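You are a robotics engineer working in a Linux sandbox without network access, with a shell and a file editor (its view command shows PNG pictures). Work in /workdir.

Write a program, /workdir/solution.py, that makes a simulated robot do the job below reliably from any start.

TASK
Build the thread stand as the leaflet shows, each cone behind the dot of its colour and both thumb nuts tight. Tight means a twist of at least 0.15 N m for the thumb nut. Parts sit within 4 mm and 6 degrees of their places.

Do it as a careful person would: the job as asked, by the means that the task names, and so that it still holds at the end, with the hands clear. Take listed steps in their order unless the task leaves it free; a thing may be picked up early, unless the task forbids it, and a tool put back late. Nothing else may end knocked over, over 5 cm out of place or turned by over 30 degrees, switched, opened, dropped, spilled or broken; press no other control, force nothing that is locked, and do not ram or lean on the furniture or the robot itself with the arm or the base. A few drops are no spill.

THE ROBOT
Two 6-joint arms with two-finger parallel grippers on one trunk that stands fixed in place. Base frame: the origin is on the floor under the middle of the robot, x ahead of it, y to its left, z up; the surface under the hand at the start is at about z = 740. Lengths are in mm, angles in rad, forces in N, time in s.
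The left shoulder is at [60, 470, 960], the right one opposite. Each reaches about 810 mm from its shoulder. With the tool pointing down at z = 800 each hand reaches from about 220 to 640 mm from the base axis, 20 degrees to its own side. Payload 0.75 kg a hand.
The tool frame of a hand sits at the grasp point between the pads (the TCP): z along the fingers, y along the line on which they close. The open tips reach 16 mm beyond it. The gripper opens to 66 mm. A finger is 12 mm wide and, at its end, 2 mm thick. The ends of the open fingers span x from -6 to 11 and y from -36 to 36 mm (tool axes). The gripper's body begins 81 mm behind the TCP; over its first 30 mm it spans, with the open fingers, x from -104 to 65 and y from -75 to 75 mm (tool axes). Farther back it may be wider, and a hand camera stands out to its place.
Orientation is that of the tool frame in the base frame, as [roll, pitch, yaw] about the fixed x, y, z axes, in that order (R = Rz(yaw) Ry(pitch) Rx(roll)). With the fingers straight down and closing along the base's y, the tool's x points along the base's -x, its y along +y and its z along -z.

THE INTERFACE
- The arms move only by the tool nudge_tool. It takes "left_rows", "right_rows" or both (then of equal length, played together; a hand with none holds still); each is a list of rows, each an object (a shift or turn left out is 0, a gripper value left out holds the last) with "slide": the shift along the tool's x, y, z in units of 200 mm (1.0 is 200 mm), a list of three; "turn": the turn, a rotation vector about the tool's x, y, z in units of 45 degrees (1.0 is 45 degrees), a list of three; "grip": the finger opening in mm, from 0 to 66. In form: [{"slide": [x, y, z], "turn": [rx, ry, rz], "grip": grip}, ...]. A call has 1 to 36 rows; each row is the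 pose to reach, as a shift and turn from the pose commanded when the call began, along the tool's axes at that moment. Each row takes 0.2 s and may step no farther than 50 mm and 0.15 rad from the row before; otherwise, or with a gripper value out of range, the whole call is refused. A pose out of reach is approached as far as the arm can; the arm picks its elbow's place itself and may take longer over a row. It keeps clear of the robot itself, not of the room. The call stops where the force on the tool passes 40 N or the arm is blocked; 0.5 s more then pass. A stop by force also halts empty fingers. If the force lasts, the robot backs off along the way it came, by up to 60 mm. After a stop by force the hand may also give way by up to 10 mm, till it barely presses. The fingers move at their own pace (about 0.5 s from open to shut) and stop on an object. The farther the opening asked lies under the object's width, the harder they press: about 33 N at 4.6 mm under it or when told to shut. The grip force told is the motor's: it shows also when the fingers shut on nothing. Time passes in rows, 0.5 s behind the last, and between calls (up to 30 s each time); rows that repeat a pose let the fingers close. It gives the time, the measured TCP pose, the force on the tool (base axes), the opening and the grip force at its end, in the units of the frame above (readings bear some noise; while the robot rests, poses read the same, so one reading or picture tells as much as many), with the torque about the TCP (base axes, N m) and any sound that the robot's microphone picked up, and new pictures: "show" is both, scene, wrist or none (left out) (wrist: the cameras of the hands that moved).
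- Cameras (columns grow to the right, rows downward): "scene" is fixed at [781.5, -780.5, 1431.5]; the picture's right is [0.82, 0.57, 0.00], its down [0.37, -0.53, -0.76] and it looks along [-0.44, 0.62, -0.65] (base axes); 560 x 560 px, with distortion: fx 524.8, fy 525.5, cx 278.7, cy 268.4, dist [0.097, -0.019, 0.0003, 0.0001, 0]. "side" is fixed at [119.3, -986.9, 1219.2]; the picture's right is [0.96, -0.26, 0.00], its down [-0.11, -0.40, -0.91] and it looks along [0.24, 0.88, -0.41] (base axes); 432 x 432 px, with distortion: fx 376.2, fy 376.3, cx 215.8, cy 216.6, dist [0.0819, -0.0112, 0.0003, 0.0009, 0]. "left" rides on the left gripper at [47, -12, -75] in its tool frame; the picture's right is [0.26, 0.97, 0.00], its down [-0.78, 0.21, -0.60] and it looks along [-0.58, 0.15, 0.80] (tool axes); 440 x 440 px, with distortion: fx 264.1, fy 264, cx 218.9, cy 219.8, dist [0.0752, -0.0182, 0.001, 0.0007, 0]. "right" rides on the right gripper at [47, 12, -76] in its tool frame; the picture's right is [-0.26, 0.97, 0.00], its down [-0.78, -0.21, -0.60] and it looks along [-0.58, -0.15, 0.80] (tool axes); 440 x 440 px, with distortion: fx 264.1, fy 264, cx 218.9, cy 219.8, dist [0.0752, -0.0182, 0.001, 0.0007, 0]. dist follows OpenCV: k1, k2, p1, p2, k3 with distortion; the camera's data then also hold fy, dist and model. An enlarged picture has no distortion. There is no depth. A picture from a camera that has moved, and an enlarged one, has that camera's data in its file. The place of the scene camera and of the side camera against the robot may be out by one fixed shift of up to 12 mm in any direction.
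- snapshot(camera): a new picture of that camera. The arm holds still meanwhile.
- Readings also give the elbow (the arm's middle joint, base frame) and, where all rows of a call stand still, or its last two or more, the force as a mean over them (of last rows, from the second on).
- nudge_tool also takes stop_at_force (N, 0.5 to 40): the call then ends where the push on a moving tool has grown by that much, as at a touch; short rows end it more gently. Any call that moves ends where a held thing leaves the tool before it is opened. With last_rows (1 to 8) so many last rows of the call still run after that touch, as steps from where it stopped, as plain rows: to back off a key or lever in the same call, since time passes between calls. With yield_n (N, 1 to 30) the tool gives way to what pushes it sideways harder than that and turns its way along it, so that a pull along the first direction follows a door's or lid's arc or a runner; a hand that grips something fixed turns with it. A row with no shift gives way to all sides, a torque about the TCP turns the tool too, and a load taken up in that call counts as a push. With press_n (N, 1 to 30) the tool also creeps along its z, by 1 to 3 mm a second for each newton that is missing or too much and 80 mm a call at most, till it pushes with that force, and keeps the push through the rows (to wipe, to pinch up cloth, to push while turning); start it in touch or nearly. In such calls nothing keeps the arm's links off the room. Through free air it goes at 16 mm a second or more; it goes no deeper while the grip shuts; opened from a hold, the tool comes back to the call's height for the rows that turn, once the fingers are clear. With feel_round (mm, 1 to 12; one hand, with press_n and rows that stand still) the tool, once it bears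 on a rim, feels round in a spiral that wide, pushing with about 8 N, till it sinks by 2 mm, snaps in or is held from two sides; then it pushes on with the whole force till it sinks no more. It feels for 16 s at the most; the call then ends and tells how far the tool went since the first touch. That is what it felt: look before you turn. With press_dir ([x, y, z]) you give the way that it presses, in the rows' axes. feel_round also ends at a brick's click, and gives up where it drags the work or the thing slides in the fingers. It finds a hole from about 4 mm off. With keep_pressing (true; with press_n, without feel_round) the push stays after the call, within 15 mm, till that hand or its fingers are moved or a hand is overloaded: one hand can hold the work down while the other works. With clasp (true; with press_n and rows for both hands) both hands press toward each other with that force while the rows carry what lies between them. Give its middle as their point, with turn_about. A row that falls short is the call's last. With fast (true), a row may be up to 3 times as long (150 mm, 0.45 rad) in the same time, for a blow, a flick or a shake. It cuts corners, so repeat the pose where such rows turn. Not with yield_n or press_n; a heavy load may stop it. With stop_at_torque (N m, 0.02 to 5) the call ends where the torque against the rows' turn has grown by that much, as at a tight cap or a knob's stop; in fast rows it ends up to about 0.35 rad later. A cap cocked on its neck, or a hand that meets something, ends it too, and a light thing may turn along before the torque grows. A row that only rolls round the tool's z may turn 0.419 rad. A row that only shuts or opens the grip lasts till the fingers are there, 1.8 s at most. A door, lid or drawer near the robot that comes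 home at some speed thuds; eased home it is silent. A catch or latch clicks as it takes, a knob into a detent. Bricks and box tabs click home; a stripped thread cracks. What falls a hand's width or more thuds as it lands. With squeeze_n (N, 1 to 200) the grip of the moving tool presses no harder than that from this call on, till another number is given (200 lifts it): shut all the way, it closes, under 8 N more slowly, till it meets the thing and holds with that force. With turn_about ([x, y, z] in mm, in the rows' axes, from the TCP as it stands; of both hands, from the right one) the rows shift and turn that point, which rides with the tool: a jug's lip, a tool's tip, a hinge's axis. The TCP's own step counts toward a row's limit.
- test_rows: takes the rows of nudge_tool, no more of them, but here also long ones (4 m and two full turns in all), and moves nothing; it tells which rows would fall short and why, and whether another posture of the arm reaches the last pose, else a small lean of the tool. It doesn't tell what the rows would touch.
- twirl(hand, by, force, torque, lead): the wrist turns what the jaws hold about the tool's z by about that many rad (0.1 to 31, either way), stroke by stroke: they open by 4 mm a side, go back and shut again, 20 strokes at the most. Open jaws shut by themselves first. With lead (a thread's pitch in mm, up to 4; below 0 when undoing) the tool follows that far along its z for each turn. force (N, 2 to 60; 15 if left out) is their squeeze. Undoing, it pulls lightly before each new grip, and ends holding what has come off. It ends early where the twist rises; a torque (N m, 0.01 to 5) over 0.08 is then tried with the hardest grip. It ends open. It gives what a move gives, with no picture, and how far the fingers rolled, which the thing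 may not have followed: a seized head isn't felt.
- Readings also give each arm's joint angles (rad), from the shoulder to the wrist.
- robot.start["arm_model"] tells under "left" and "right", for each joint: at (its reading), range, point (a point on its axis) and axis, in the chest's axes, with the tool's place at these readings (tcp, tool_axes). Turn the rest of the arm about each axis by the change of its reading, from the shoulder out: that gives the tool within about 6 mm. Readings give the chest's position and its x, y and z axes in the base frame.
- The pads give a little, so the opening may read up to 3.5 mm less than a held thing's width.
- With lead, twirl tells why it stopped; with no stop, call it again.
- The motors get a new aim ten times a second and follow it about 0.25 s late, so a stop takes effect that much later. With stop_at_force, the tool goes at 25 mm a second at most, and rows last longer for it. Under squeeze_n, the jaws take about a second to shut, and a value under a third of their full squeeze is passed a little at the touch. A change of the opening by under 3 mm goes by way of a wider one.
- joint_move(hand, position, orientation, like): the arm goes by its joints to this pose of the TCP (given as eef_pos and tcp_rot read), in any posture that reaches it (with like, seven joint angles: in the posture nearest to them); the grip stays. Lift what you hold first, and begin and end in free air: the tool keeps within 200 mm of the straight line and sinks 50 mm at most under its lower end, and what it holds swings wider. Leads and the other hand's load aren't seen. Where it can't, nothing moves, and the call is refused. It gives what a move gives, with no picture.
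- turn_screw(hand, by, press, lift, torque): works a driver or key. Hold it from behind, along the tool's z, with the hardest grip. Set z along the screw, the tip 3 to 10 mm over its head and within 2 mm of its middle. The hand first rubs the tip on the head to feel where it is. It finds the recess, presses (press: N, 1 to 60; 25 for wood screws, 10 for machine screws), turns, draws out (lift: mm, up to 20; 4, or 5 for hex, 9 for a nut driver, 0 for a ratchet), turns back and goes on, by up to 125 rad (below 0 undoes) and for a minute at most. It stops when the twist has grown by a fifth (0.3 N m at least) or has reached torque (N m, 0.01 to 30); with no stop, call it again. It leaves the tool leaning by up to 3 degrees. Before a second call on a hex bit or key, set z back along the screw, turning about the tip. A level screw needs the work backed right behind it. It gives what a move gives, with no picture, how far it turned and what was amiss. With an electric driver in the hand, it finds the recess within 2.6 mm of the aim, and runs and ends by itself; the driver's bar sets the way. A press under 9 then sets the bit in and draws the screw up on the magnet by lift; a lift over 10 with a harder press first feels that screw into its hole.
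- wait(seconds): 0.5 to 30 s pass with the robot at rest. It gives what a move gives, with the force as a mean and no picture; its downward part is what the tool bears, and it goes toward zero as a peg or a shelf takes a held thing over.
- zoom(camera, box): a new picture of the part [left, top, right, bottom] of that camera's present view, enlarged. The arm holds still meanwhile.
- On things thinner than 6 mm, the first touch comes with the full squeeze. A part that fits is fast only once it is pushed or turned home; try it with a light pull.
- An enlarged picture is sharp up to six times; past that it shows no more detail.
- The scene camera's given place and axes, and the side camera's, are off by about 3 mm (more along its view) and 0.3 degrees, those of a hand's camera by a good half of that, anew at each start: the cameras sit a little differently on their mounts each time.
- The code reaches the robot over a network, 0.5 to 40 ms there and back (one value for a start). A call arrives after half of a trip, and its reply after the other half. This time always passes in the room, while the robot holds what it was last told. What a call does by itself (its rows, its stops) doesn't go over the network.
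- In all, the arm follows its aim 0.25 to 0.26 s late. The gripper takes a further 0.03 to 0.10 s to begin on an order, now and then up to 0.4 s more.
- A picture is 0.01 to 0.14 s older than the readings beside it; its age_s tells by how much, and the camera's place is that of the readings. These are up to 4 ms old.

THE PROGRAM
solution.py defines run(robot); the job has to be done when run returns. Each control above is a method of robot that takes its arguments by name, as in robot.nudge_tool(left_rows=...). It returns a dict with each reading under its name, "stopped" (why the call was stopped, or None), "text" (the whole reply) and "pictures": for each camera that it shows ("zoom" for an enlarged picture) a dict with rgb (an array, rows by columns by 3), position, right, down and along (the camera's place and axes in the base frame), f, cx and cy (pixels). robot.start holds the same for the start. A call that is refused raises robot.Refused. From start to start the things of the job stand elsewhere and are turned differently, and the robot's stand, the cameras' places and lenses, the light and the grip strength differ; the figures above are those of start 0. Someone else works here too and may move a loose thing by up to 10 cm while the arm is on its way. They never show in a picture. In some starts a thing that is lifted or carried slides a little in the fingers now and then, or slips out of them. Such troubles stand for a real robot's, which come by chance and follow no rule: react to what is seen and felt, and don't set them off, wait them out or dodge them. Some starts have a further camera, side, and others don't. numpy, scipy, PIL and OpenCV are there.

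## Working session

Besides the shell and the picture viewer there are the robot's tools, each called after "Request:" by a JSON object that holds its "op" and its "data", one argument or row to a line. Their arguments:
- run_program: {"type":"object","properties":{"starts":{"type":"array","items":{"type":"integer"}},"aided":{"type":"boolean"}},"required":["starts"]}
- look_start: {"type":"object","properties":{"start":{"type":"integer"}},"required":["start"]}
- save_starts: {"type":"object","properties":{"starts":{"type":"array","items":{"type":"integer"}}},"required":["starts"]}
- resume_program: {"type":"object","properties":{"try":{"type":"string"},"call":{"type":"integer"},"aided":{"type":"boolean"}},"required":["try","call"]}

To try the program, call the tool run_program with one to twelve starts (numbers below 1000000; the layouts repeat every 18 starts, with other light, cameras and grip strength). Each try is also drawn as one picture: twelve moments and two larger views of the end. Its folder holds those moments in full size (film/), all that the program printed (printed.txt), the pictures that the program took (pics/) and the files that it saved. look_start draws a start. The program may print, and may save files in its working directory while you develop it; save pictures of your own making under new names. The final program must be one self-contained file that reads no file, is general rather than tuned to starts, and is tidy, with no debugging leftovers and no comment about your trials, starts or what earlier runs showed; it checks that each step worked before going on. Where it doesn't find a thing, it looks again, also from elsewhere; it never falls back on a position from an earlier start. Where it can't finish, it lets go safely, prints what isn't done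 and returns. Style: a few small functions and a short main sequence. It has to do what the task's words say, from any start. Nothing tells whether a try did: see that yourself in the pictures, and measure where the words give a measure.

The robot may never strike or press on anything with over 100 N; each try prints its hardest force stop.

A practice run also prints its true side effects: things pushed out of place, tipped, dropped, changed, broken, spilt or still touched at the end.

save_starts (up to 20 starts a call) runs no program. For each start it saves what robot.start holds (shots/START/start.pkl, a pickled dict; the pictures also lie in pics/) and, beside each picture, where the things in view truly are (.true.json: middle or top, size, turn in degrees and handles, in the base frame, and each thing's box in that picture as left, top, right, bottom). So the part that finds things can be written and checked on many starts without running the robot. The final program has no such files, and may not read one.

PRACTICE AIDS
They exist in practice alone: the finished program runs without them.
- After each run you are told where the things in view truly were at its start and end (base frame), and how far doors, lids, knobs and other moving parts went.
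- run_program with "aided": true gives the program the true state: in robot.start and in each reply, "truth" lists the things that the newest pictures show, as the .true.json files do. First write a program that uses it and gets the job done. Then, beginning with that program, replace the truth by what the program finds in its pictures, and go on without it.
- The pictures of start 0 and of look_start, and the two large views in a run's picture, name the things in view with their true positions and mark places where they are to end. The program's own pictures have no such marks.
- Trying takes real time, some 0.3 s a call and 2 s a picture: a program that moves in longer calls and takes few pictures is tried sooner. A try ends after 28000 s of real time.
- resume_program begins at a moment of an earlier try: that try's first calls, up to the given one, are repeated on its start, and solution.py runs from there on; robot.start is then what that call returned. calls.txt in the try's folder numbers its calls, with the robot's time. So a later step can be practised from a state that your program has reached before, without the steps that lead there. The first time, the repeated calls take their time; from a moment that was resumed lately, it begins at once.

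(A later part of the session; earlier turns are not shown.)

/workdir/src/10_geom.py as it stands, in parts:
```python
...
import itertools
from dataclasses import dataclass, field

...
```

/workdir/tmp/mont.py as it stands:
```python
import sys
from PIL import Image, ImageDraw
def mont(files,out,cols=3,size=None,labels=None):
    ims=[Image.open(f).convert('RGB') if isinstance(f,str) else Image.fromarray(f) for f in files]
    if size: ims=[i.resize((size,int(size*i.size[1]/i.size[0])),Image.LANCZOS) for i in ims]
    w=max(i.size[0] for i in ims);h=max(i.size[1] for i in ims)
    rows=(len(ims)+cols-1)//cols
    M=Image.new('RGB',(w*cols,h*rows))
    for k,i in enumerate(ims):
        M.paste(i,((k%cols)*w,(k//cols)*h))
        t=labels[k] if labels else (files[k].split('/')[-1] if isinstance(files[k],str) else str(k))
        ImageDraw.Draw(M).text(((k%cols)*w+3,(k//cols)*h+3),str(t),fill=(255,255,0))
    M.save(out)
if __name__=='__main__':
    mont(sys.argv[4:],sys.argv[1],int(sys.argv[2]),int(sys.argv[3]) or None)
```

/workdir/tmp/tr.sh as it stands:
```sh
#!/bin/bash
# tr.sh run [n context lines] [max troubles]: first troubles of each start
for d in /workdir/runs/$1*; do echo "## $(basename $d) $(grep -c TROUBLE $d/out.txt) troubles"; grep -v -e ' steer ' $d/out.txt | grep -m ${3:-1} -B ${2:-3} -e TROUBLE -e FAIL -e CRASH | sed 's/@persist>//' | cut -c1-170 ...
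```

Request:
{"op": "run_program", "data": {
  "starts": [23,25,28,32,34,35,36,38,39,40,42,44]
}}

```text
start 23: the program ran to its end; ended at 1152 s after 1082 calls; force stops 1, the hardest at 40 N; side effects: none; picture: runs/025_start23/film.png
truly, at the start (base frame, mm): thread stand base middle [462.0, 57.0, 790.0], turned -87.0 degrees; cone dish middle [302.0, -323.0, 755.0], turned -90.0 degrees; cone holder middle [362.0, 543.0, 760.0], turned 80.0 degrees; yellow overlock cone middle [528.0, 443.0, 802.0], turned -90.0 degrees; cone dish middle [369.0, -447.0, 749.0], turned 75.0 degrees; cone holder middle [288.0, 443.0, 766.0], turned -90.0 degrees; green overlock cone middle [528.0, 333.0, 802.0], turned -90.0 degrees; cone dish middle [702.0, -265.0, 749.0], turned 26.0 degrees; cone holder middle [329.0, 336.0, 766.0], turned -84.0 degrees; red overlock cone middle [440.0, 443.0, 802.0], turned -90.0 degrees; cone dish middle [470.0, -337.0, 755.0], turned 2.0 degrees; cone holder middle [360.0, 443.0, 766.0], turned -90.0 degrees; blue overlock cone middle [440.0, 333.0, 802.0], turned -90.0 degrees; thread guide bar middle [278.0, 49.0, 764.0], turned -97.0 degrees; square post middle [528.0, -218.0, 856.0], turned -90.0 degrees; square post middle [528.0, -318.0, 856.0], turned -90.0 degrees
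truly, at the end (base frame, mm): thread stand base middle [453.0, 54.0, 790.0], turned -90.0 degrees; cone dish middle [464.0, 18.0, 765.0], turned 140.0 degrees; cone holder middle [466.0, 163.0, 794.0], turned 38.0 degrees; yellow overlock cone middle [466.0, 163.0, 815.0], turned -132.0 degrees; cone dish middle [463.0, -55.0, 765.0], turned -112.0 degrees; cone holder middle [464.0, 90.0, 794.0], turned -59.0 degrees; green overlock cone middle [466.0, 90.0, 815.0], turned -116.0 degrees; cone dish middle [465.0, 163.0, 765.0], turned 101.0 degrees; cone holder middle [464.0, -56.0, 794.0], turned 94.0 degrees; red overlock cone middle [466.0, 18.0, 815.0], turned 1.0 degrees; cone dish middle [464.0, 90.0, 765.0], turned 8.0 degrees; cone holder middle [465.0, 17.0, 794.0], turned 171.0 degrees; blue overlock cone middle [466.0, -56.0, 815.0], turned 69.0 degrees; thread guide bar middle [465.0, 54.0, 960.0], turned -90.0 degrees; square post middle [465.0, 214.0, 866.0], turned -3.0 degrees; square post middle [464.0, -106.0, 866.0], turned -93.0 degrees
The thread stand is built.
CRASH NameError("name 'partial' is not defined")

start 25: the program ran to its end; ended at 1200 s after 1172 calls; force stops 0; side effects: none; picture: runs/025_start25/film.png
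truly, at the start (base frame, mm): thread stand base middle [449.0, 119.0, 790.0], turned -91.0 degrees; cone dish middle [302.0, -273.0, 755.0], turned -90.0 degrees; cone holder middle [288.0, 388.0, 766.0], turned -92.0 degrees; yellow overlock cone middle [531.0, 491.0, 802.0], turned -92.0 degrees; cone dish middle [711.0, -213.0, 749.0], turned -8.0 degrees; cone holder middle [291.0, 498.0, 766.0], turned -92.0 degrees; green overlock cone middle [528.0, 381.0, 802.0], turned -92.0 degrees; cone dish middle [346.0, -425.0, 749.0], turned -94.0 degrees; cone holder middle [360.0, 386.0, 766.0], turned -92.0 degrees; red overlock cone middle [443.0, 494.0, 802.0], turned -92.0 degrees; cone dish middle [399.0, -163.0, 755.0], turned -90.0 degrees; cone holder middle [464.0, 578.0, 760.0], turned 43.0 degrees; blue overlock cone middle [440.0, 384.0, 802.0], turned -92.0 degrees; thread guide bar middle [284.0, 98.0, 764.0], turned -89.0 degrees; square post middle [528.0, -168.0, 856.0], turned -90.0 degrees; square post middle [528.0, -268.0, 856.0], turned -90.0 degrees
truly, at the end (base frame, mm): thread stand base middle [426.0, 97.0, 790.0], turned -98.0 degrees; cone dish middle [442.0, 132.0, 765.0], turned -173.0 degrees; cone holder middle [432.0, 60.0, 794.0], turned -120.0 degrees; yellow overlock cone middle [454.0, 204.0, 815.0], turned -130.0 degrees; cone dish middle [432.0, 59.0, 765.0], turned -150.0 degrees; cone holder middle [441.0, 132.0, 794.0], turned -134.0 degrees; green overlock cone middle [442.0, 131.0, 815.0], turned -111.0 degrees; cone dish middle [422.0, -12.0, 765.0], turned 169.0 degrees; cone holder middle [422.0, -12.0, 794.0], turned 161.0 degrees; red overlock cone middle [432.0, 60.0, 815.0], turned -140.0 degrees; cone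 dish middle [452.0, 204.0, 765.0], turned -109.0 degrees; cone holder middle [452.0, 204.0, 794.0], turned 76.0 degrees; blue overlock cone middle [423.0, -11.0, 815.0], turned 3.0 degrees; thread guide bar middle [435.0, 96.0, 960.0], turned -98.0 degrees; square post middle [457.0, 254.0, 866.0], turned -8.0 degrees; square post middle [414.0, -62.0, 866.0], turned -8.0 degrees
The thread stand is built.
CRASH NameError("name 'partial' is not defined")

start 28: the program ran to its end; ended at 983 s after 1070 calls; force stops 0; side effects: none; picture: runs/025_start28/film.png
truly, at the start (base frame, mm): thread stand base middle [459.0, 110.0, 790.0], turned -90.0 degrees; cone dish middle [302.0, -273.0, 755.0], turned -90.0 degrees; cone holder middle [327.0, 356.0, 766.0], turned 142.0 degrees; yellow overlock cone middle [521.0, 486.0, 802.0], turned -89.0 degrees; cone dish middle [424.0, -412.0, 749.0], turned -39.0 degrees; cone holder middle [281.0, 483.0, 766.0], turned -89.0 degrees; green overlock cone middle [530.0, 362.0, 802.0], turned -156.0 degrees; cone dish middle [399.0, -273.0, 755.0], turned -90.0 degrees; cone holder middle [430.0, 602.0, 760.0], turned 145.0 degrees; red overlock cone middle [433.0, 485.0, 802.0], turned -89.0 degrees; cone dish middle [400.0, -139.0, 755.0], turned -74.0 degrees; cone holder middle [360.0, 448.0, 766.0], turned 41.0 degrees; blue overlock cone middle [435.0, 375.0, 802.0], turned -89.0 degrees; thread guide bar middle [278.0, 107.0, 764.0], turned -94.0 degrees; square post middle [528.0, -168.0, 856.0], turned -90.0 degrees; square post middle [528.0, -268.0, 856.0], turned -90.0 degrees
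truly, at the end (base frame, mm): thread stand base middle [436.0, 89.0, 790.0], turned -96.0 degrees; cone dish middle [444.0, 52.0, 765.0], turned -10.0 degrees; cone holder middle [436.0, -20.0, 794.0], turned -34.0 degrees; yellow overlock cone middle [457.0, 195.0, 815.0], turned -150.0 degrees; cone dish middle [436.0, -21.0, 765.0], turned -139.0 degrees; cone holder middle [451.0, 124.0, 794.0], turned -134.0 degrees; green overlock cone middle [452.0, 123.0, 815.0], turned 173.0 degrees; cone dish middle [452.0, 124.0, 765.0], turned 71.0 degrees; cone holder middle [458.0, 197.0, 794.0], turned 59.0 degrees; red overlock cone middle [443.0, 53.0, 815.0], turned -139.0 degrees; cone dish middle [458.0, 197.0, 765.0], turned -120.0 degrees; cone holder middle [444.0, 52.0, 794.0], turned 3.0 degrees; blue overlock cone middle [436.0, -19.0, 815.0], turned 86.0 degrees; thread guide bar middle [422.0, 90.0, 924.0], turned -89.0 degrees; square post middle [483.0, 216.0, 819.0], turned -33.0 degrees; square post middle [428.0, -68.0, 866.0], turned -6.0 degrees
Stopped: the thumb nut is not where it was. Not done: thumb nut, thumb nut.
CRASH NameError("name 'partial' is not defined")

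start 32: the program ran to its end; ended at 1105 s after 1000 calls; force stops 0; side effects: none; picture: runs/025_start32/film.png
truly, at the start (base frame, mm): thread stand base middle [409.0, 10.0, 790.0], turned -90.0 degrees; cone dish middle [252.0, -373.0, 755.0], turned -90.0 degrees; cone holder middle [312.0, 185.0, 760.0], turned 179.0 degrees; yellow overlock cone middle [286.0, 531.0, 802.0], turned -7.0 degrees; cone dish middle [252.0, -263.0, 755.0], turned -90.0 degrees; cone holder middle [256.0, 292.0, 766.0], turned -7.0 degrees; green overlock cone middle [395.0, 517.0, 802.0], turned -7.0 degrees; cone dish middle [357.0, -323.0, 755.0], turned -178.0 degrees; cone holder middle [374.0, 350.0, 766.0], turned -7.0 degrees; red overlock cone middle [259.0, 450.0, 802.0], turned 158.0 degrees; cone dish middle [684.0, -297.0, 749.0], turned 45.0 degrees; cone holder middle [337.0, 499.0, 766.0], turned 12.0 degrees; blue overlock cone middle [384.0, 429.0, 802.0], turned -7.0 degrees; thread guide bar middle [237.0, 29.0, 764.0], turned -89.0 degrees; square post middle [478.0, -268.0, 856.0], turned -90.0 degrees; square post middle [478.0, -368.0, 856.0], turned -90.0 degrees
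truly, at the end (base frame, mm): thread stand base middle [409.0, 10.0, 790.0], turned -90.0 degrees; cone dish middle [419.0, -100.0, 765.0], turned -64.0 degrees; cone holder middle [419.0, -99.0, 794.0], turned -1.0 degrees; yellow overlock cone middle [422.0, 119.0, 815.0], turned -28.0 degrees; cone dish middle [420.0, 119.0, 765.0], turned 90.0 degrees; cone holder middle [420.0, -27.0, 794.0], turned 61.0 degrees; green overlock cone middle [422.0, 46.0, 815.0], turned -63.0 degrees; cone dish middle [420.0, 46.0, 765.0], turned 12.0 degrees; cone holder middle [420.0, 46.0, 794.0], turned 2.0 degrees; red overlock cone middle [421.0, -26.0, 815.0], turned -39.0 degrees; cone dish middle [419.0, -26.0, 765.0], turned 35.0 degrees; cone holder middle [421.0, 119.0, 794.0], turned -28.0 degrees; blue overlock cone middle [420.0, -99.0, 815.0], turned 116.0 degrees; thread guide bar middle [420.0, 9.0, 960.0], turned -91.0 degrees; square post middle [421.0, 170.0, 866.0], turned -92.0 degrees; square post middle [419.0, -150.0, 866.0], turned -91.0 degrees
The thread stand is built.
CRASH NameError("name 'partial' is not defined")

start 34: the program ran to its end; ended at 1066 s after 1019 calls; force stops 0; side effects: none; picture: runs/025_start34/film.png
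truly, at the start (base frame, mm): thread stand base middle [411.0, 8.0, 790.0], turned -93.0 degrees; cone dish middle [398.0, -529.0, 749.0], turned 167.0 degrees; cone holder middle [318.0, 337.0, 766.0], turned 63.0 degrees; yellow overlock cone middle [478.0, 368.0, 802.0], turned 87.0 degrees; cone dish middle [252.0, -263.0, 755.0], turned -90.0 degrees; cone holder middle [263.0, 528.0, 760.0], turned 103.0 degrees; green overlock cone middle [489.0, 271.0, 802.0], turned -89.0 degrees; cone dish middle [349.0, -373.0, 755.0], turned -90.0 degrees; cone holder middle [390.0, 492.0, 760.0], turned 145.0 degrees; red overlock cone middle [400.0, 380.0, 802.0], turned -89.0 degrees; cone dish middle [349.0, -263.0, 755.0], turned -90.0 degrees; cone holder middle [586.0, 392.0, 760.0], turned -172.0 degrees; blue overlock cone middle [401.0, 270.0, 802.0], turned -89.0 degrees; thread guide bar middle [235.0, 10.0, 764.0], turned -84.0 degrees; square post middle [478.0, -268.0, 856.0], turned -90.0 degrees; square post middle [478.0, -368.0, 856.0], turned -90.0 degrees
truly, at the end (base frame, mm): thread stand base middle [411.0, 8.0, 790.0], turned -93.0 degrees; cone dish middle [417.0, -101.0, 765.0], turned -144.0 degrees; cone holder middle [416.0, -101.0, 794.0], turned -70.0 degrees; yellow overlock cone middle [430.0, 116.0, 815.0], turned 57.0 degrees; cone dish middle [424.0, 44.0, 765.0], turned 116.0 degrees; cone holder middle [428.0, 117.0, 794.0], turned 62.0 degrees; green overlock cone middle [424.0, 45.0, 815.0], turned -112.0 degrees; cone dish middle [420.0, -28.0, 765.0], turned -179.0 degrees; cone holder middle [424.0, 44.0, 794.0], turned 95.0 degrees; red overlock cone middle [421.0, -27.0, 815.0], turned 89.0 degrees; cone dish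 middle [428.0, 116.0, 765.0], turned -44.0 degrees; cone holder middle [420.0, -28.0, 794.0], turned 149.0 degrees; blue overlock cone middle [416.0, -101.0, 815.0], turned -143.0 degrees; thread guide bar middle [421.0, 8.0, 960.0], turned -93.0 degrees; square post middle [431.0, 168.0, 866.0], turned -5.0 degrees; square post middle [413.0, -152.0, 866.0], turned -96.0 degrees
The thread stand is built.
CRASH NameError("name 'partial' is not defined")

start 35: the program ran to its end; ended at 1106 s after 1018 calls; force stops 0; side effects: none; picture: runs/025_start35/film.png
truly, at the start (base frame, mm): thread stand base middle [447.0, 116.0, 790.0], turned -106.0 degrees; cone dish middle [302.0, -273.0, 755.0], turned -90.0 degrees; cone holder middle [288.0, 383.0, 766.0], turned -90.0 degrees; yellow overlock cone middle [528.0, 493.0, 802.0], turned -90.0 degrees; cone dish middle [302.0, -163.0, 755.0], turned -90.0 degrees; cone holder middle [348.0, 498.0, 766.0], turned 43.0 degrees; green overlock cone middle [528.0, 383.0, 802.0], turned -90.0 degrees; cone dish middle [456.0, -413.0, 749.0], turned 54.0 degrees; cone holder middle [357.0, 405.0, 766.0], turned -28.0 degrees; red overlock cone middle [427.0, 483.0, 802.0], turned -88.0 degrees; cone dish middle [685.0, -267.0, 749.0], turned 94.0 degrees; cone holder middle [446.0, 630.0, 760.0], turned 107.0 degrees; blue overlock cone middle [440.0, 383.0, 802.0], turned -90.0 degrees; thread guide bar middle [274.0, 119.0, 764.0], turned -86.0 degrees; square post middle [528.0, -168.0, 856.0], turned -90.0 degrees; square post middle [528.0, -268.0, 856.0], turned -90.0 degrees
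truly, at the end (base frame, mm): thread stand base middle [434.0, 100.0, 790.0], turned -110.0 degrees; cone dish middle [457.0, 131.0, 765.0], turned 39.0 degrees; cone holder middle [406.0, -6.0, 794.0], turned 7.0 degrees; yellow overlock cone middle [483.0, 200.0, 815.0], turned -133.0 degrees; cone dish middle [482.0, 200.0, 765.0], turned -132.0 degrees; cone holder middle [457.0, 131.0, 794.0], turned -12.0 degrees; green overlock cone middle [456.0, 132.0, 815.0], turned -121.0 degrees; cone dish middle [407.0, -6.0, 765.0], turned 142.0 degrees; cone holder middle [432.0, 63.0, 794.0], turned -85.0 degrees; red overlock cone middle [431.0, 63.0, 815.0], turned -134.0 degrees; cone dish middle [432.0, 62.0, 765.0], turned 48.0 degrees; cone holder middle [482.0, 200.0, 794.0], turned 46.0 degrees; blue overlock cone middle [406.0, -5.0, 815.0], turned -127.0 degrees; thread guide bar middle [442.0, 99.0, 960.0], turned -110.0 degrees; square post middle [498.0, 248.0, 866.0], turned -21.0 degrees; square post middle [388.0, -54.0, 866.0], turned -20.0 degrees
The thread stand is built.
CRASH NameError("name 'partial' is not defined")

start 36: the program ran to its end; ended at 1143 s after 1082 calls; force stops 0; side effects: none; picture: runs/025_start36/film.png
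truly, at the start (base frame, mm): thread stand base middle [381.0, 11.0, 790.0], turned -102.0 degrees; cone dish middle [489.0, -505.0, 749.0], turned 79.0 degrees; cone holder middle [248.0, 303.0, 766.0], turned -91.0 degrees; yellow overlock cone middle [490.0, 394.0, 802.0], turned -112.0 degrees; cone dish middle [252.0, -263.0, 755.0], turned -90.0 degrees; cone holder middle [250.0, 413.0, 766.0], turned -91.0 degrees; green overlock cone middle [487.0, 298.0, 802.0], turned -91.0 degrees; cone dish middle [353.0, -284.0, 755.0], turned 41.0 degrees; cone holder middle [316.0, 272.0, 766.0], turned 66.0 degrees; red overlock cone middle [402.0, 410.0, 802.0], turned -91.0 degrees; cone dish middle [595.0, -387.0, 749.0], turned -104.0 degrees; cone holder middle [321.0, 377.0, 766.0], turned 168.0 degrees; blue overlock cone middle [399.0, 300.0, 802.0], turned -91.0 degrees; thread guide bar middle [215.0, 14.0, 764.0], turned -92.0 degrees; square post middle [478.0, -268.0, 856.0], turned -90.0 degrees; square post middle [478.0, -368.0, 856.0], turned -90.0 degrees
truly, at the end (base frame, mm): thread stand base middle [381.0, 11.0, 790.0], turned -102.0 degrees; cone dish middle [370.0, -98.0, 765.0], turned 128.0 degrees; cone holder middle [385.0, -27.0, 794.0], turned 26.0 degrees; yellow overlock cone middle [415.0, 115.0, 815.0], turned -142.0 degrees; cone dish middle [399.0, 44.0, 765.0], turned 140.0 degrees; cone holder middle [415.0, 116.0, 794.0], turned -110.0 degrees; green overlock cone middle [400.0, 43.0, 815.0], turned -131.0 degrees; cone dish middle [415.0, 115.0, 765.0], turned 71.0 degrees; cone holder middle [370.0, -98.0, 794.0], turned -37.0 degrees; red overlock cone middle [384.0, -28.0, 815.0], turned -131.0 degrees; cone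 dish middle [385.0, -26.0, 765.0], turned -61.0 degrees; cone holder middle [400.0, 44.0, 794.0], turned 131.0 degrees; blue overlock cone middle [372.0, -98.0, 815.0], turned 22.0 degrees; thread guide bar middle [392.0, 10.0, 961.0], turned -102.0 degrees; square post middle [425.0, 166.0, 866.0], turned -14.0 degrees; square post middle [359.0, -147.0, 867.0], turned -15.0 degrees
The thread stand is built.
CRASH NameError("name 'partial' is not defined")

start 38: the program ran to its end; ended at 1089 s after 1007 calls; force stops 0; side effects: none; picture: runs/025_start38/film.png
truly, at the start (base frame, mm): thread stand base middle [452.0, 58.0, 790.0], turned -96.0 degrees; cone dish middle [308.0, -458.0, 749.0], turned 45.0 degrees; cone holder middle [288.0, 333.0, 766.0], turned -90.0 degrees; yellow overlock cone middle [528.0, 443.0, 802.0], turned -90.0 degrees; cone dish middle [640.0, -380.0, 749.0], turned -147.0 degrees; cone holder middle [444.0, 548.0, 760.0], turned 133.0 degrees; green overlock cone middle [528.0, 333.0, 802.0], turned -90.0 degrees; cone dish middle [425.0, -317.0, 755.0], turned 111.0 degrees; cone holder middle [638.0, 348.0, 760.0], turned -1.0 degrees; red overlock cone middle [440.0, 443.0, 802.0], turned -90.0 degrees; cone dish middle [323.0, -241.0, 755.0], turned 87.0 degrees; cone holder middle [360.0, 443.0, 766.0], turned -90.0 degrees; blue overlock cone middle [440.0, 333.0, 802.0], turned -90.0 degrees; thread guide bar middle [278.0, 52.0, 764.0], turned -94.0 degrees; square post middle [528.0, -218.0, 856.0], turned -90.0 degrees; square post middle [528.0, -318.0, 856.0], turned -90.0 degrees
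truly, at the end (base frame, mm): thread stand base middle [452.0, 58.0, 790.0], turned -96.0 degrees; cone dish middle [451.0, -52.0, 765.0], turned -26.0 degrees; cone holder middle [451.0, -52.0, 794.0], turned 168.0 degrees; yellow overlock cone middle [475.0, 167.0, 815.0], turned -126.0 degrees; cone dish middle [459.0, 20.0, 765.0], turned 81.0 degrees; cone holder middle [475.0, 166.0, 794.0], turned 89.0 degrees; green overlock cone middle [468.0, 92.0, 815.0], turned -124.0 degrees; cone dish middle [467.0, 93.0, 765.0], turned 76.0 degrees; cone holder middle [459.0, 20.0, 794.0], turned -29.0 degrees; red overlock cone middle [460.0, 20.0, 815.0], turned -138.0 degrees; cone dish middle [475.0, 166.0, 765.0], turned -146.0 degrees; cone holder middle [467.0, 93.0, 794.0], turned -89.0 degrees; blue overlock cone middle [452.0, -53.0, 815.0], turned 20.0 degrees; thread guide bar middle [463.0, 57.0, 960.0], turned -96.0 degrees; square post middle [481.0, 216.0, 866.0], turned -9.0 degrees; square post middle [445.0, -102.0, 866.0], turned -9.0 degrees
The thread stand is built.
CRASH NameError("name 'partial' is not defined")

start 39: the program ran to its end; ended at 1072 s after 1008 calls; force stops 0; side effects: none; picture: runs/025_start39/film.png
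truly, at the start (base frame, mm): thread stand base middle [445.0, 44.0, 790.0], turned -91.0 degrees; cone dish middle [302.0, -323.0, 755.0], turned -90.0 degrees; cone holder middle [298.0, 344.0, 766.0], turned -88.0 degrees; yellow overlock cone middle [533.0, 452.0, 802.0], turned -91.0 degrees; cone dish middle [302.0, -213.0, 755.0], turned -90.0 degrees; cone holder middle [294.0, 453.0, 766.0], turned -88.0 degrees; green overlock cone middle [538.0, 353.0, 802.0], turned -88.0 degrees; cone dish middle [399.0, -323.0, 755.0], turned -90.0 degrees; cone holder middle [372.0, 313.0, 766.0], turned 110.0 degrees; red overlock cone middle [445.0, 460.0, 802.0], turned -88.0 degrees; cone dish middle [388.0, -220.0, 755.0], turned 5.0 degrees; cone holder middle [362.0, 437.0, 766.0], turned 140.0 degrees; blue overlock cone middle [450.0, 350.0, 802.0], turned -88.0 degrees; thread guide bar middle [261.0, 72.0, 764.0], turned -96.0 degrees; square post middle [528.0, -218.0, 856.0], turned -90.0 degrees; square post middle [528.0, -318.0, 856.0], turned -90.0 degrees
truly, at the end (base frame, mm): thread stand base middle [445.0, 45.0, 790.0], turned -91.0 degrees; cone dish middle [454.0, -65.0, 765.0], turned 168.0 degrees; cone holder middle [456.0, 8.0, 794.0], turned 49.0 degrees; yellow overlock cone middle [459.0, 154.0, 815.0], turned -139.0 degrees; cone dish middle [456.0, 80.0, 765.0], turned -58.0 degrees; green overlock cone middle [458.0, 81.0, 815.0], turned -114.0 degrees; cone dish middle [455.0, 8.0, 765.0], turned 101.0 degrees; cone holder middle [455.0, -65.0, 794.0], turned -69.0 degrees; red overlock cone middle [457.0, 9.0, 815.0], turned -131.0 degrees; cone dish middle [457.0, 154.0, 765.0], turned 35.0 degrees; cone holder middle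 [457.0, 81.0, 794.0], turned 113.0 degrees; blue overlock cone middle [457.0, -65.0, 815.0], turned 79.0 degrees; thread guide bar middle [455.0, 44.0, 960.0], turned -91.0 degrees; square post middle [458.0, 204.0, 866.0], turned -1.0 degrees; square post middle [454.0, -115.0, 866.0], turned -92.0 degrees; bobbin middle [408.0, 44.0, 761.0], turned 4.0 degrees
The thread stand is built.
CRASH NameError("name 'partial' is not defined")

start 40: the program ran to its end; ended at 954 s after 828 calls; force stops 0; side effects: none; picture: runs/025_start40/film.png
truly, at the start (base frame, mm): thread stand base middle [438.0, 75.0, 790.0], turned -90.0 degrees; cone dish middle [302.0, -323.0, 755.0], turned -90.0 degrees; cone holder middle [498.0, 592.0, 760.0], turned 162.0 degrees; yellow overlock cone middle [528.0, 443.0, 802.0], turned -90.0 degrees; cone dish middle [302.0, -213.0, 755.0], turned -90.0 degrees; cone holder middle [394.0, 535.0, 760.0], turned 91.0 degrees; green overlock cone middle [528.0, 333.0, 802.0], turned -90.0 degrees; cone dish middle [399.0, -323.0, 755.0], turned -90.0 degrees; cone holder middle [311.0, 304.0, 766.0], turned -45.0 degrees; red overlock cone middle [440.0, 443.0, 802.0], turned -90.0 degrees; cone dish middle [624.0, -320.0, 749.0], turned -51.0 degrees; cone holder middle [652.0, 398.0, 760.0], turned -144.0 degrees; blue overlock cone middle [437.0, 304.0, 802.0], turned 167.0 degrees; thread guide bar middle [298.0, 64.0, 764.0], turned -96.0 degrees; square post middle [528.0, -218.0, 856.0], turned -90.0 degrees; square post middle [528.0, -318.0, 856.0], turned -90.0 degrees
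truly, at the end (base frame, mm): thread stand base middle [438.0, 75.0, 790.0], turned -90.0 degrees; cone dish middle [450.0, 38.0, 765.0], turned 139.0 degrees; cone holder middle [450.0, 184.0, 794.0], turned 156.0 degrees; yellow overlock cone middle [451.0, 183.0, 815.0], turned -129.0 degrees; cone dish middle [449.0, 183.0, 765.0], turned 28.0 degrees; cone holder middle [449.0, 111.0, 794.0], turned -7.0 degrees; green overlock cone middle [450.0, 111.0, 815.0], turned -118.0 degrees; cone dish middle [449.0, 111.0, 765.0], turned 34.0 degrees; cone holder middle [450.0, -35.0, 794.0], turned 99.0 degrees; red overlock cone middle [450.0, 38.0, 815.0], turned -135.0 degrees; cone dish middle [450.0, -35.0, 765.0], turned -38.0 degrees; cone holder middle [449.0, 37.0, 794.0], turned 172.0 degrees; blue overlock cone middle [451.0, -35.0, 815.0], turned 169.0 degrees; thread guide bar middle [448.0, 75.0, 960.0], turned -90.0 degrees; square post middle [449.0, 234.0, 866.0], turned -2.0 degrees; square post middle [448.0, -85.0, 866.0], turned -92.0 degrees
The thread stand is built.
CRASH NameError("name 'partial' is not defined")

start 42: the program ran to its end; ended at 924 s after 1057 calls; force stops 0; side effects: none; picture: runs/025_start42/film.png
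truly, at the start (base frame, mm): thread stand base middle [459.0, 60.0, 790.0], turned -90.0 degrees; cone dish middle [302.0, -323.0, 755.0], turned -90.0 degrees; cone holder middle [289.0, 341.0, 766.0], turned -87.0 degrees; yellow overlock cone middle [524.0, 463.0, 802.0], turned -87.0 degrees; cone dish middle [302.0, -213.0, 755.0], turned -90.0 degrees; cone holder middle [376.0, 549.0, 760.0], turned -149.0 degrees; green overlock cone middle [529.0, 353.0, 802.0], turned -87.0 degrees; cone dish middle [450.0, -305.0, 755.0], turned -121.0 degrees; cone holder middle [316.0, 413.0, 766.0], turned -81.0 degrees; red overlock cone middle [441.0, 433.0, 802.0], turned -164.0 degrees; cone dish middle [399.0, -213.0, 755.0], turned -90.0 degrees; cone holder middle [651.0, 348.0, 760.0], turned -175.0 degrees; blue overlock cone middle [441.0, 348.0, 802.0], turned -87.0 degrees; thread guide bar middle [250.0, 79.0, 764.0], turned -88.0 degrees; square post middle [528.0, -218.0, 856.0], turned -90.0 degrees; square post middle [528.0, -318.0, 856.0], turned -90.0 degrees
truly, at the end (base frame, mm): thread stand base middle [453.0, 58.0, 790.0], turned -92.0 degrees; cone dish middle [460.0, -52.0, 765.0], turned 61.0 degrees; cone holder middle [460.0, -51.0, 794.0], turned 50.0 degrees; yellow overlock cone middle [470.0, 168.0, 815.0], turned -120.0 degrees; cone dish middle [465.0, 94.0, 765.0], turned -62.0 degrees; cone holder middle [469.0, 168.0, 794.0], turned 140.0 degrees; green overlock cone middle [467.0, 94.0, 815.0], turned -119.0 degrees; cone dish middle [463.0, 21.0, 765.0], turned 46.0 degrees; cone holder middle [465.0, 94.0, 794.0], turned -114.0 degrees; red overlock cone middle [463.0, 21.0, 815.0], turned 151.0 degrees; cone dish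 middle [469.0, 167.0, 765.0], turned -30.0 degrees; cone holder middle [463.0, 21.0, 794.0], turned 155.0 degrees; blue overlock cone middle [461.0, -50.0, 815.0], turned 86.0 degrees; thread guide bar middle [250.0, 79.0, 764.0], turned -88.0 degrees; square post middle [425.0, 219.0, 780.0], turned 178.0 degrees; square post middle [528.0, -318.0, 856.0], turned -90.0 degrees
Stopped: the post is not where it was. Not done: post, post, guide bar, thumb nut, thumb nut.
CRASH NameError("name 'partial' is not defined")

start 44: the program ran to its end; ended at 767 s after 836 calls; force stops 0; side effects: none; picture: runs/025_start44/film.png
truly, at the start (base frame, mm): thread stand base middle [470.0, 2.0, 790.0], turned -95.0 degrees; cone dish middle [352.0, -373.0, 755.0], turned -90.0 degrees; cone holder middle [345.0, 283.0, 766.0], turned -89.0 degrees; yellow overlock cone middle [584.0, 396.0, 802.0], turned -89.0 degrees; cone dish middle [454.0, -254.0, 755.0], turned -62.0 degrees; cone holder middle [695.0, 263.0, 760.0], turned -77.0 degrees; green overlock cone middle [585.0, 286.0, 802.0], turned -89.0 degrees; cone dish middle [783.0, -420.0, 749.0], turned 156.0 degrees; cone holder middle [417.0, 283.0, 766.0], turned -89.0 degrees; red overlock cone middle [479.0, 417.0, 802.0], turned 65.0 degrees; cone dish middle [470.0, -357.0, 755.0], turned 109.0 degrees; cone holder middle [394.0, 424.0, 766.0], turned -46.0 degrees; blue overlock cone middle [497.0, 285.0, 802.0], turned -89.0 degrees; thread guide bar middle [324.0, -1.0, 764.0], turned -84.0 degrees; square post middle [578.0, -268.0, 856.0], turned -90.0 degrees; square post middle [578.0, -368.0, 856.0], turned -90.0 degrees
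truly, at the end (base frame, mm): thread stand base middle [470.0, 2.0, 790.0], turned -95.0 degrees; cone dish middle [478.0, -36.0, 765.0], turned 139.0 degrees; cone holder middle [345.0, 283.0, 766.0], turned -89.0 degrees; yellow overlock cone middle [584.0, 396.0, 802.0], turned -89.0 degrees; cone dish middle [492.0, 109.0, 765.0], turned 52.0 degrees; cone holder middle [695.0, 263.0, 760.0], turned -77.0 degrees; green overlock cone middle [585.0, 286.0, 802.0], turned -89.0 degrees; cone dish middle [783.0, -420.0, 749.0], turned 156.0 degrees; cone holder middle [417.0, 283.0, 766.0], turned -89.0 degrees; red overlock cone middle [479.0, 417.0, 802.0], turned 65.0 degrees; cone dish middle [485.0, 38.0, 765.0], turned -145.0 degrees; cone holder middle [394.0, 424.0, 766.0], turned -46.0 degrees; blue overlock cone middle [497.0, 285.0, 802.0], turned -89.0 degrees; thread guide bar middle [324.0, -1.0, 764.0], turned -84.0 degrees; square post middle [578.0, -268.0, 856.0], turned -90.0 degrees; square post middle [578.0, -368.0, 856.0], turned -90.0 degrees
Stopped: the dish is out of reach. Not done: dish, holder, holder, holder, holder, cone, cone, cone, cone, post, post, guide bar, thumb nut, thumb nut.
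CRASH NameError("name 'partial' is not defined")
```

```bash
cd /workdir; sed -i 's/^from dataclasses import dataclass, field/from dataclasses import dataclass\nfrom functools import partial/' src/10_geom.py; tmp/tr.sh 025 3 2 | cut -c1-150
```

```text
## 025_start23 6 troubles
143 125s locate right 0.97 256
143 125s === seat dish [-109.5 11. 16. ]
145 132s measure dish right 0.91 105 [-33.5 18. 1.8] 0.37
153 140s TROUBLE stopped in row 1 (right hand): the force on the tool passed its limit at 40 N (the readings are from after the stop); the commanded p
160 146s TROUBLE there is no free way for the right arm recover>locate_base>travel
## 025_start25 4 troubles
883 997s proof -0.05 0.01 -2.49 0.00
884 998s proof -0.05 -0.01 -2.47 0.00
886 1003s stroke 0.01 3.05 0.00 25.80 None
887 1004s TROUBLE row 1 steps farther than a row can; nothing moved tighten>wind_back>follow>send>f>call>_answer
--
973 1060s measure thumb nut right 0.66 119 [-1.3 0.3 -0.1] 0.35
979 1066s nut z 9.22
982 1070s proof -0.01 0.23 -2.77 22.70
985 1073s TROUBLE the thumb nut sticks above the bar tighten
## 025_start28 6 troubles
556 567s measure post right 0.78 46 [ 0.3 -0.3 0. ] 0.65
556 567s hold [-92.3 -0.2 31.6] [56.1 -0.6] 11.20
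558 569s measure post left 0.43 67 [-0.5 -1.8 -3.7] 0.54
558 569s TROUBLE the post is not where it was fit_on>fetch>hand_over>grasp>reach_for
--
768 797s measure thumb nut left 0.64 114 [ 1.5 -0.4 -0.5] 6.12
773 806s stroke 0.04 2.79 24.00 33.00 None
776 810s measure thumb nut left 0.18 28 [-2.4 -4. -2.4] 6.60
776 810s TROUBLE the thumb nut is not on its stud tighten>wind_back
## 025_start32 1 troubles
892 1024s proof -0.02 -0.02 -2.47 0.00
893 1025s proof -0.02 0.02 -2.45 0.00
895 1029s stroke 0.02 3.06 0.00 23.40 None
896 1030s TROUBLE row 1 steps farther than a row can; nothing moved tighten>wind_back>follow>send>f>call>_answer
--
992 1100s proof 0.05 0.24 -2.70 23.10
993 1101s proof 0.05 0.29 -2.68 23.10
994 1102s proof 0.05 0.33 -2.66 23.10
997 1105s CRASH NameError("name 'partial' is not defined") 1677 @run>run>finish><genexpr>
## 025_start34 3 troubles
513 523s measure post right 0.83 35 [-1.1 -1.1 0. ] 1.08
513 523s hold [-94.5 3.7 22.9] [57. -2.5] 11.20
515 525s measure post left 0.32 60 [ 13.1 5.7 -12.7] 0.18
515 525s TROUBLE the post is not where it was fit_on>fetch>hand_over>grasp>reach_for
--
519 528s measure post right 0.84 37 [0.9 0.5 0. ] 0.98
519 528s hold [-94.4 3.6 23.9] [56.8 -2.3] 11.20
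521 529s measure post left 0.34 51 [-4.7 6.1 8.6] 3.52
521 529s TROUBLE the post is not where it was fit_on>fetch>hand_over>grasp>reach_for
## 025_start35 1 troubles
903 1015s proof -0.03 0.03 -2.38 0.00
904 1016s proof -0.03 0.02 -2.36 0.00
906 1021s stroke 0.05 3.06 0.00 25.80 None
907 1022s TROUBLE row 1 steps farther than a row can; nothing moved tighten>wind_back>follow>send>f>call>_answer
--
1010 1100s proof -0.00 0.23 -2.59 23.30
1011 1101s proof -0.00 0.21 -2.57 23.30
1012 1102s proof -0.00 0.31 -2.55 23.30
1015 1106s CRASH NameError("name 'partial' is not defined") 1677 @run>run>finish><genexpr>
## 025_start36 1 troubles
663 652s engage [ 6. -3.8 -1.1] 2.40 -2.90 11.50
665 653s measure post left 0.63 99 [-2.1 0.8 0.1] 0.61
665 653s hold [ 56. 3.2 183.9] [-19. -0.8] 11.10
665 653s TROUBLE the post does not go on fit_on
--
1075 1137s proof -0.01 0.22 -2.59 23.50
1076 1138s proof -0.01 0.21 -2.57 23.50
1077 1140s proof -0.01 0.25 -2.54 23.50
1080 1143s CRASH NameError("name 'partial' is not defined") 1677 @run>run>finish><genexpr>
## 025_start38 1 troubles
581 608s home 1.66 6.70
585 611s measure post left 0.86 128 [11.5 0.7 -0.7] 3.30
587 612s measure post left 0.80 115 [11.1 1.3 -0.8] 3.18
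588 614s TROUBLE the post does not sit in its place fit_on>leave
--
1000 1083s proof 0.02 0.22 -2.55 23.30
1001 1084s proof 0.02 0.23 -2.53 23.30
1002 1085s proof 0.02 0.28 -2.50 23.30
1005 1089s CRASH NameError("name 'partial' is not defined") 1677 @run>run>finish><genexpr>
## 025_start39 1 troubles
875 967s proof 0.02 0.01 -2.49 0.00
876 968s proof 0.02 -0.01 -2.46 0.00
878 972s stroke 0.08 3.06 0.00 24.00 None
879 973s TROUBLE row 1 steps farther than a row can; nothing moved tighten>wind_back>follow>send>f>call>_answer
--
998 1064s nut z 0.71
1001 1068s proof -0.01 0.20 -2.68 23.80
1002 1069s proof -0.01 0.36 -2.66 23.80
1005 1072s CRASH NameError("name 'partial' is not defined") 1677 @run>run>finish><genexpr>
## 025_start40 0 troubles
822 948s proof 0.02 0.16 -2.56 23.40
823 950s proof 0.02 0.17 -2.54 23.30
824 951s proof 0.02 0.25 -2.52 23.30
827 954s CRASH NameError("name 'partial' is not defined") 1677 @run>run>finish><genexpr>
## 025_start42 6 troubles
294 290s direct 4.30 right -10.00
296 296s measure dish right 0.89 118 [19.3 -1.2 -0.5] 0.14
301 301s gap 0.00
301 301s TROUBLE the fingers missed the dish fit_on>fetch>pick>grasp
--
746 711s engage [ 7.1 -1.4 0.4] 2.70 -2.40 13.20
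748 713s measure post left 0.67 91 [-3.2 1.4 -0.6] 1.22
748 713s hold [ 66.9 5.5 174.7] [-22.4 -1.7] 11.20
748 713s TROUBLE the post does not go on fit_on
## 025_start44 5 troubles
294 299s relay [430. -96. 756.] 2.07
296 304s measure thumb nut right 0.79 107 [ 0.2 -0.1 -0.3] 0.19
296 304s hold [ 0.5 0.2 19.5] [-0.6 -0.3] 23.70
301 309s TROUBLE the dish is out of reach fit_on>fetch
--
426 413s relay [ 250. -144. 740.] 1.35
428 415s measure thumb nut right 0.79 107 [ 0.1 0. -0.1] 0.07
428 415s hold [ 0.2 -0. 20. ] [-0.6 0.7] 23.70
432 421s TROUBLE the dish is out of reach fit_on>fetch
```

```bash
cd /workdir && cat > tmp/eng.py <<'EOF'
import glob,re,sys,collections,numpy as np
R=collections.defaultdict(list)
for f in sorted(glob.glob('/workdir/runs/%s*/out.txt'%sys.argv[1])):
    kind=None;n=0;st=f.split('start')[1].split('/')[0]
    for l in list(open(f))+['0 0 === seat end']:
        w=l.split()
        if w[2]=='===':
            if kind: R[kind].append(str(n) if n<3 else '%d(%s@%s)'%(n,st,at))
            kind=w[4];n=0;at=w[0]
        if w[2]=='engage': n+=1
for k in R: print(k,'once x%d'%R[k].count('1'),'twice x%d'%R[k].count('2'),' '.join(r for r in R[k] if r not in '12'))
EOF
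python3 tmp/eng.py 025; for s in 28 42; do echo "## $s"; grep -v steer runs/025_start$s/out.txt | sed -n '/seat post/,$p' | grep -e engage -e home -e down -e === -e TROUBLE -e socket| head -50 | cut -c1-120; done
```

```text
## 28
543 550s === seat post [-160. 11. 16.]
558 569s TROUBLE the post is not where it was @persist>fit_on>fetch>hand_over>grasp>reach_for
580 593s measure socket left 0.88 60 [1.6 1. 0. ] 0.68
590 603s engage [-0. -0.7 -8.1] 1.50 -0.60 3.10
591 604s down 5.53 3.40 -2.70 11.80
592 604s home 1.47 9.39
599 609s measure socket left 0.81 87 [0.5 1. 0.1] 1.04
602 613s engage [10.1 -2.8 0.8] 5.60 -1.30 17.80
609 617s measure socket left 0.73 63 [ 1.4 -0.1 -0.1] 0.40
618 627s engage [ 1.1 -0.9 -8.2] 0.60 -0.20 3.70
619 628s down 6.33 3.70 -1.70 12.60
620 628s home 1.06 1.33
624 632s === seat post [160. 11. 16.]
641 648s measure socket right 0.78 75 [ 0. 0.9 -0.2] 0.14
652 660s engage [ -0.4 -0.1 -10.5] 7.00 5.70 1.70
653 661s down 5.28 8.60 8.40 13.90
654 661s home -0.53 5.89
658 665s === seat guide bar [ 0. 11. 216.]
690 700s engage [ -0.2 -0.2 -10.4] 9.80 7.60 2.70
694 704s engage [ 4.3 2.4 -9.3] 2.60 2.30 4.90
695 705s down 9.07 -8.40 -9.50 2.10
697 705s home 3.37 2.76
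701 708s === seat thumb nut [-160. 11. 230.]
742 767s engage [-0.4 -0.9 -3.9] 0.90 0.80 10.90
754 781s engage [-0.6 -0.2 -5. ] -0.30 -1.40 8.50
755 782s down 6.60 -4.60 3.10 7.70
756 782s home 0.25 0.74
776 810s TROUBLE the thumb nut is not on its stud @persist>tighten>wind_back
848 854s TROUBLE the thumb nut is not where it was @persist>tighten>reach_for
925 902s TROUBLE the thumb nut is not on its stud @persist>tighten>wind_back
995 943s TROUBLE the thumb nut is not where it was @persist>tighten>reach_for
1063 982s TROUBLE the thumb nut is not where it was @persist>tighten>reach_for
## 42
595 572s === seat post [-160. 11. 16.]
620 606s measure socket left 0.74 57 [ 0.3 0.7 -0.1] 0.51
626 612s engage [ 0.4 -0.6 -9.6] 0.80 -1.60 4.50
627 613s down 3.66 4.40 -2.70 9.00
628 613s home -6.79 13.89
635 618s measure socket left 0.71 75 [-0.2 0.7 -0. ] 0.87
639 623s engage [ 3.5 -3.1 -6.9] 5.60 -3.30 9.90
640 625s down 24.68 8.80 -4.00 26.60
641 625s home 25.39 2.75
648 629s measure socket left 0.76 71 [ 0.7 0.5 -0. ] 1.09
656 637s engage [ 6.4 -3.8 -3.7] 5.40 -3.70 14.90
663 641s measure socket left 0.79 53 [0.2 0.7 0. ] 1.05
671 650s engage [ 6.3 -2.7 -2.7] 5.10 -4.20 13.60
678 654s measure socket left 0.00 0 [0. 0. 0.] 0.00
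685 661s engage [-1.3 -0.4 -9.6] 1.70 -1.60 4.10
686 662s down 6.24 4.00 -1.90 10.30
687 662s home 1.04 12.36
694 668s measure socket left 0.78 25 [0. 0.2 0. ] 0.18
701 675s engage [ 8.4 -1.7 -2.3] 5.00 -3.30 13.10
708 679s measure socket left 0.00 0 [0. 0. 0.] 0.00
712 684s engage [ 6.6 -1.6 -2.5] 5.60 -3.20 13.10
719 688s measure socket left 0.00 0 [0. 0. 0.] 0.00
723 693s engage [ 6.8 -1.9 -0.5] 3.60 -1.80 13.90
730 697s measure socket left 0.00 0 [0. 0. 0.] 0.00
733 701s engage [ 6.1 -2.5 -0.7] 2.30 -1.90 12.70
740 705s measure socket left 0.00 0 [0. 0. 0.] 0.00
746 711s engage [ 7.1 -1.4 0.4] 2.70 -2.40 13.20
748 713s TROUBLE the post does not go on @persist>fit_on
757 719s measure socket left 0.00 0 [0. 0. 0.] 0.00
761 723s engage [ 7. -1.9 -0.1] 2.10 -1.70 13.20
768 727s measure socket left 0.00 0 [0. 0. 0.] 0.00
774 734s engage [ 8. -2.6 -0.1] 2.70 -2.50 13.60
781 738s measure socket left 0.00 0 [0. 0. 0.] 0.00
789 746s engage [ 7. -2.7 0.4] 3.50 -2.20 12.90
796 751s measure socket left 0.00 0 [0. 0. 0.] 0.00
804 759s engage [ 5.7 -0.6 -1.2] 1.20 -0.80 11.90
811 763s measure socket left 0.00 0 [0. 0. 0.] 0.00
815 768s engage [ 6.6 -2.7 -1. ] 0.60 -1.10 12.00
822 772s measure socket left 0.00 0 [0. 0. 0.] 0.00
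826 776s engage [ 7.1 -2.5 -0.4] 0.70 -2.10 13.00
833 780s measure socket left 0.00 0 [0. 0. 0.] 0.00
836 784s engage [ 4.3 -2.6 -3.6] -1.60 1.00 7.70
843 788s measure socket left 0.00 0 [0. 0. 0.] 0.00
849 794s engage [ 4.7 -1.2 -3.8] 0.00 -0.70 9.20
856 798s measure socket left 0.00 0 [0. 0. 0.] 0.00
859 802s engage [ 3.8 -1.5 -3.4] -0.10 -0.90 9.20
866 805s measure socket left 0.00 0 [0. 0. 0.] 0.00
875 815s engage [ 8.1 -2.7 0.3] 1.00 -1.10 12.00
877 816s TROUBLE the post does not go on @persist>fit_on
886 822s measure socket left 0.00 0 [0. 0. 0.] 0.00Traceback (most recent call last):
  File "/workdir/tmp/eng.py", line 7, in <module>
    if w[2]=='===':
       ~^^^
IndexError: list index out of range
```

```bash
cd /workdir && sed -i 's/w=l.split()$/w=l.split()+[""]/' tmp/eng.py && python3 tmp/eng.py 025; sed -n '/^126 /,/^160 /p' runs/025_start23/out.txt | cut -c1-250 | tail -22; grep -e TROUBLE -e 'post post' runs/025_start23/out.txt | cut -c1-220; echo; grep -B7 -A6 'fingers missed' runs/025_start42/out.txt | cut -c1-170; echo; grep -v steer runs/025_start44/out.txt | sed -n '/^2[34][0-9] /,/^43[0-9] /p' | grep -v -e hold -e measure -e gap | cut -c1-150 | head -40
```

```text
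bobbin once x12 twice x0 
dish once x44 twice x1 3(28@244) 3(42@250) 0
holder once x43 twice x0 3(34@331)
cone once x44 twice x0 
post once x13 twice x2 4(23@592) 3(28@543) 17(34@501) 20(36@502) 4(38@544) 22(42@595)
guide once x0 twice x10 
thumb once x18 twice x1 
126 104s down 4.80 -9.90 12.50 5.90
127 104s measure bobbin left 0.74 53 [-0. 0. 0.] 0.21
127 104s hold [ 0.1 0.3 18.5] [-0.6 0.2] 19.00
127 104s home -1.18 0.54
131 107s measure bobbin left 0.73 71 [ 0.5 -0.2 -1.5] 0.77
134 114s steer [-1.5 -0.4 -4.9]
135 115s steer [ 0.5 1. -0.4]
136 116s steer [ 0.2 0.8 -0.6]
138 120s drawn [-15. -15. 0.] [-2.8 9.7 0.7] 19.80 21.70 -13.10
143 125s locate right 0.97 256
143 125s === seat dish [-109.5 11. 16. ]
145 132s measure dish right 0.91 105 [-33.5 18. 1.8] 0.37
146 133s steer [-1.5 -1.4 -1.3]
147 134s steer [ -6.5 0.6 -11.6]
148 135s steer [ -6.9 0.7 -11.5]
149 136s steer [ -6.9 0.4 -11.5]
150 137s steer [ -7.4 0.4 -11.5]
151 138s steer [ -7.4 0.4 -11.6]
152 139s steer [ -7.2 0.1 -11.8]
153 140s TROUBLE stopped in row 1 (right hand): the force on the tool passed its limit at 40 N (the readings are from after the stop); the commanded pose is now the measured one @persist>fit_on>fetch>pick>grasp>set_fingers>send
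160 146s TROUBLE there is no free way for the right arm @persist>recover>locate_base>travel
103 69s post post guide bar coneyellow conered coneblue conegreen dish dish dish dish holder holder holder holder thumb nut thumb nut bobbin
153 140s TROUBLE stopped in row 1 (right hand): the force on the tool passed its limit at 40 N (the readings are from after the stop); the commanded pose is now the measured one @persist>fit_on>fetch>pick>grasp>set_finge
160 146s TROUBLE there is no free way for the right arm @persist>recover>locate_base>travel
231 186s post post guide bar coneyellow conered coneblue conegreen dish dish dish dish holder holder holder holder thumb nut thumb nut
609 621s TROUBLE the post is not where it was @persist>fit_on>fetch>hand_over>grasp>reach_for
615 626s TROUBLE the post is not where it was @persist>fit_on>fetch>hand_over>grasp>reach_for
621 630s TROUBLE the post is not where it was @persist>fit_on>fetch>hand_over>grasp>reach_for
970 1075s TROUBLE row 1 steps farther than a row can; nothing moved @persist>tighten>wind_back>follow>send>f>call>_answer

294 290s direct 4.30 right -10.00
296 296s measure dish right 0.89 118 [19.3 -1.2 -0.5] 0.14
297 297s steer [4.3 0.4 1.7]
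298 298s steer [ 1.8 -0.1 0.8]
299 299s steer [-1.9 -2. -1.8]
300 300s steer [-0.9 -1. -0.4]
301 301s gap 0.00
301 301s TROUBLE the fingers missed the dish @persist>fit_on>fetch>pick>grasp
310 308s locate right 0.99 227
371 329s bar 0.76 202 [249.7 79.2 762.9]
371 329s post post guide bar coneyellow coneblue conegreen conered dish holder holder holder holder thumb nut thumb nut
371 329s direct 4.32 right -10.00
374 343s measure dish right 0.96 126 [-2.1 -0. -1. ] 0.18
375 344s steer [-0.1 0.7 -1.8]

232 220s engage [-0.3 -0. -7.1] 2.70 3.10 5.10
233 222s down 1.28 -2.60 -1.50 3.50
234 223s down 1.00 0.40 -0.60 5.10
235 224s down 5.42 7.10 7.20 11.00
236 224s home -0.50 0.15
240 228s === seat dish [109.5 11. 16. ]
240 228s plan room thumb nut [ 537. -495. 740.]
249 239s relay [430. -96. 756.] 3.55
256 250s plan room thumb nut [ 541.1 -248.7 746. ]
264 262s relay [ 250. -144. 740.] 4.56
270 271s plan room thumb nut [430. -96. 756.]
279 281s relay [262. -96. 740.] 2.89
285 290s plan room thumb nut [ 250. -144. 740.]
294 299s relay [430. -96. 756.] 2.07
301 309s TROUBLE the dish is out of reach @persist>fit_on>fetch
310 317s locate right 0.89 201
371 337s bar 0.80 165 [328.3 -3.6 762.6]
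371 337s plan room thumb nut [431. -96.8 756. ]
381 358s relay [430. -96. 756.] 2.54
387 364s plan room thumb nut [430. -96. 756.]
397 375s relay [ 250. -144. 740.] 1.00
403 384s plan room thumb nut [ 250. -144. 740.]
411 393s relay [430. -96. 756.] 2.44
417 404s plan room thumb nut [430. -96. 756.]
426 413s relay [ 250. -144. 740.] 1.35
432 421s TROUBLE the dish is out of reach @persist>fit_on>fetch
```

```bash
cd /workdir && python3 tmp/mont.py tmp/a.png 3 440 runs/025_start23/m0145.jpg runs/025_start23/t0153.jpg runs/025_start42/m0296.jpg runs/025_start42/t0301.jpg runs/025_start44/t0301.jpg runs/025_start28/t0776.jpg
```

```text
(no output)
```

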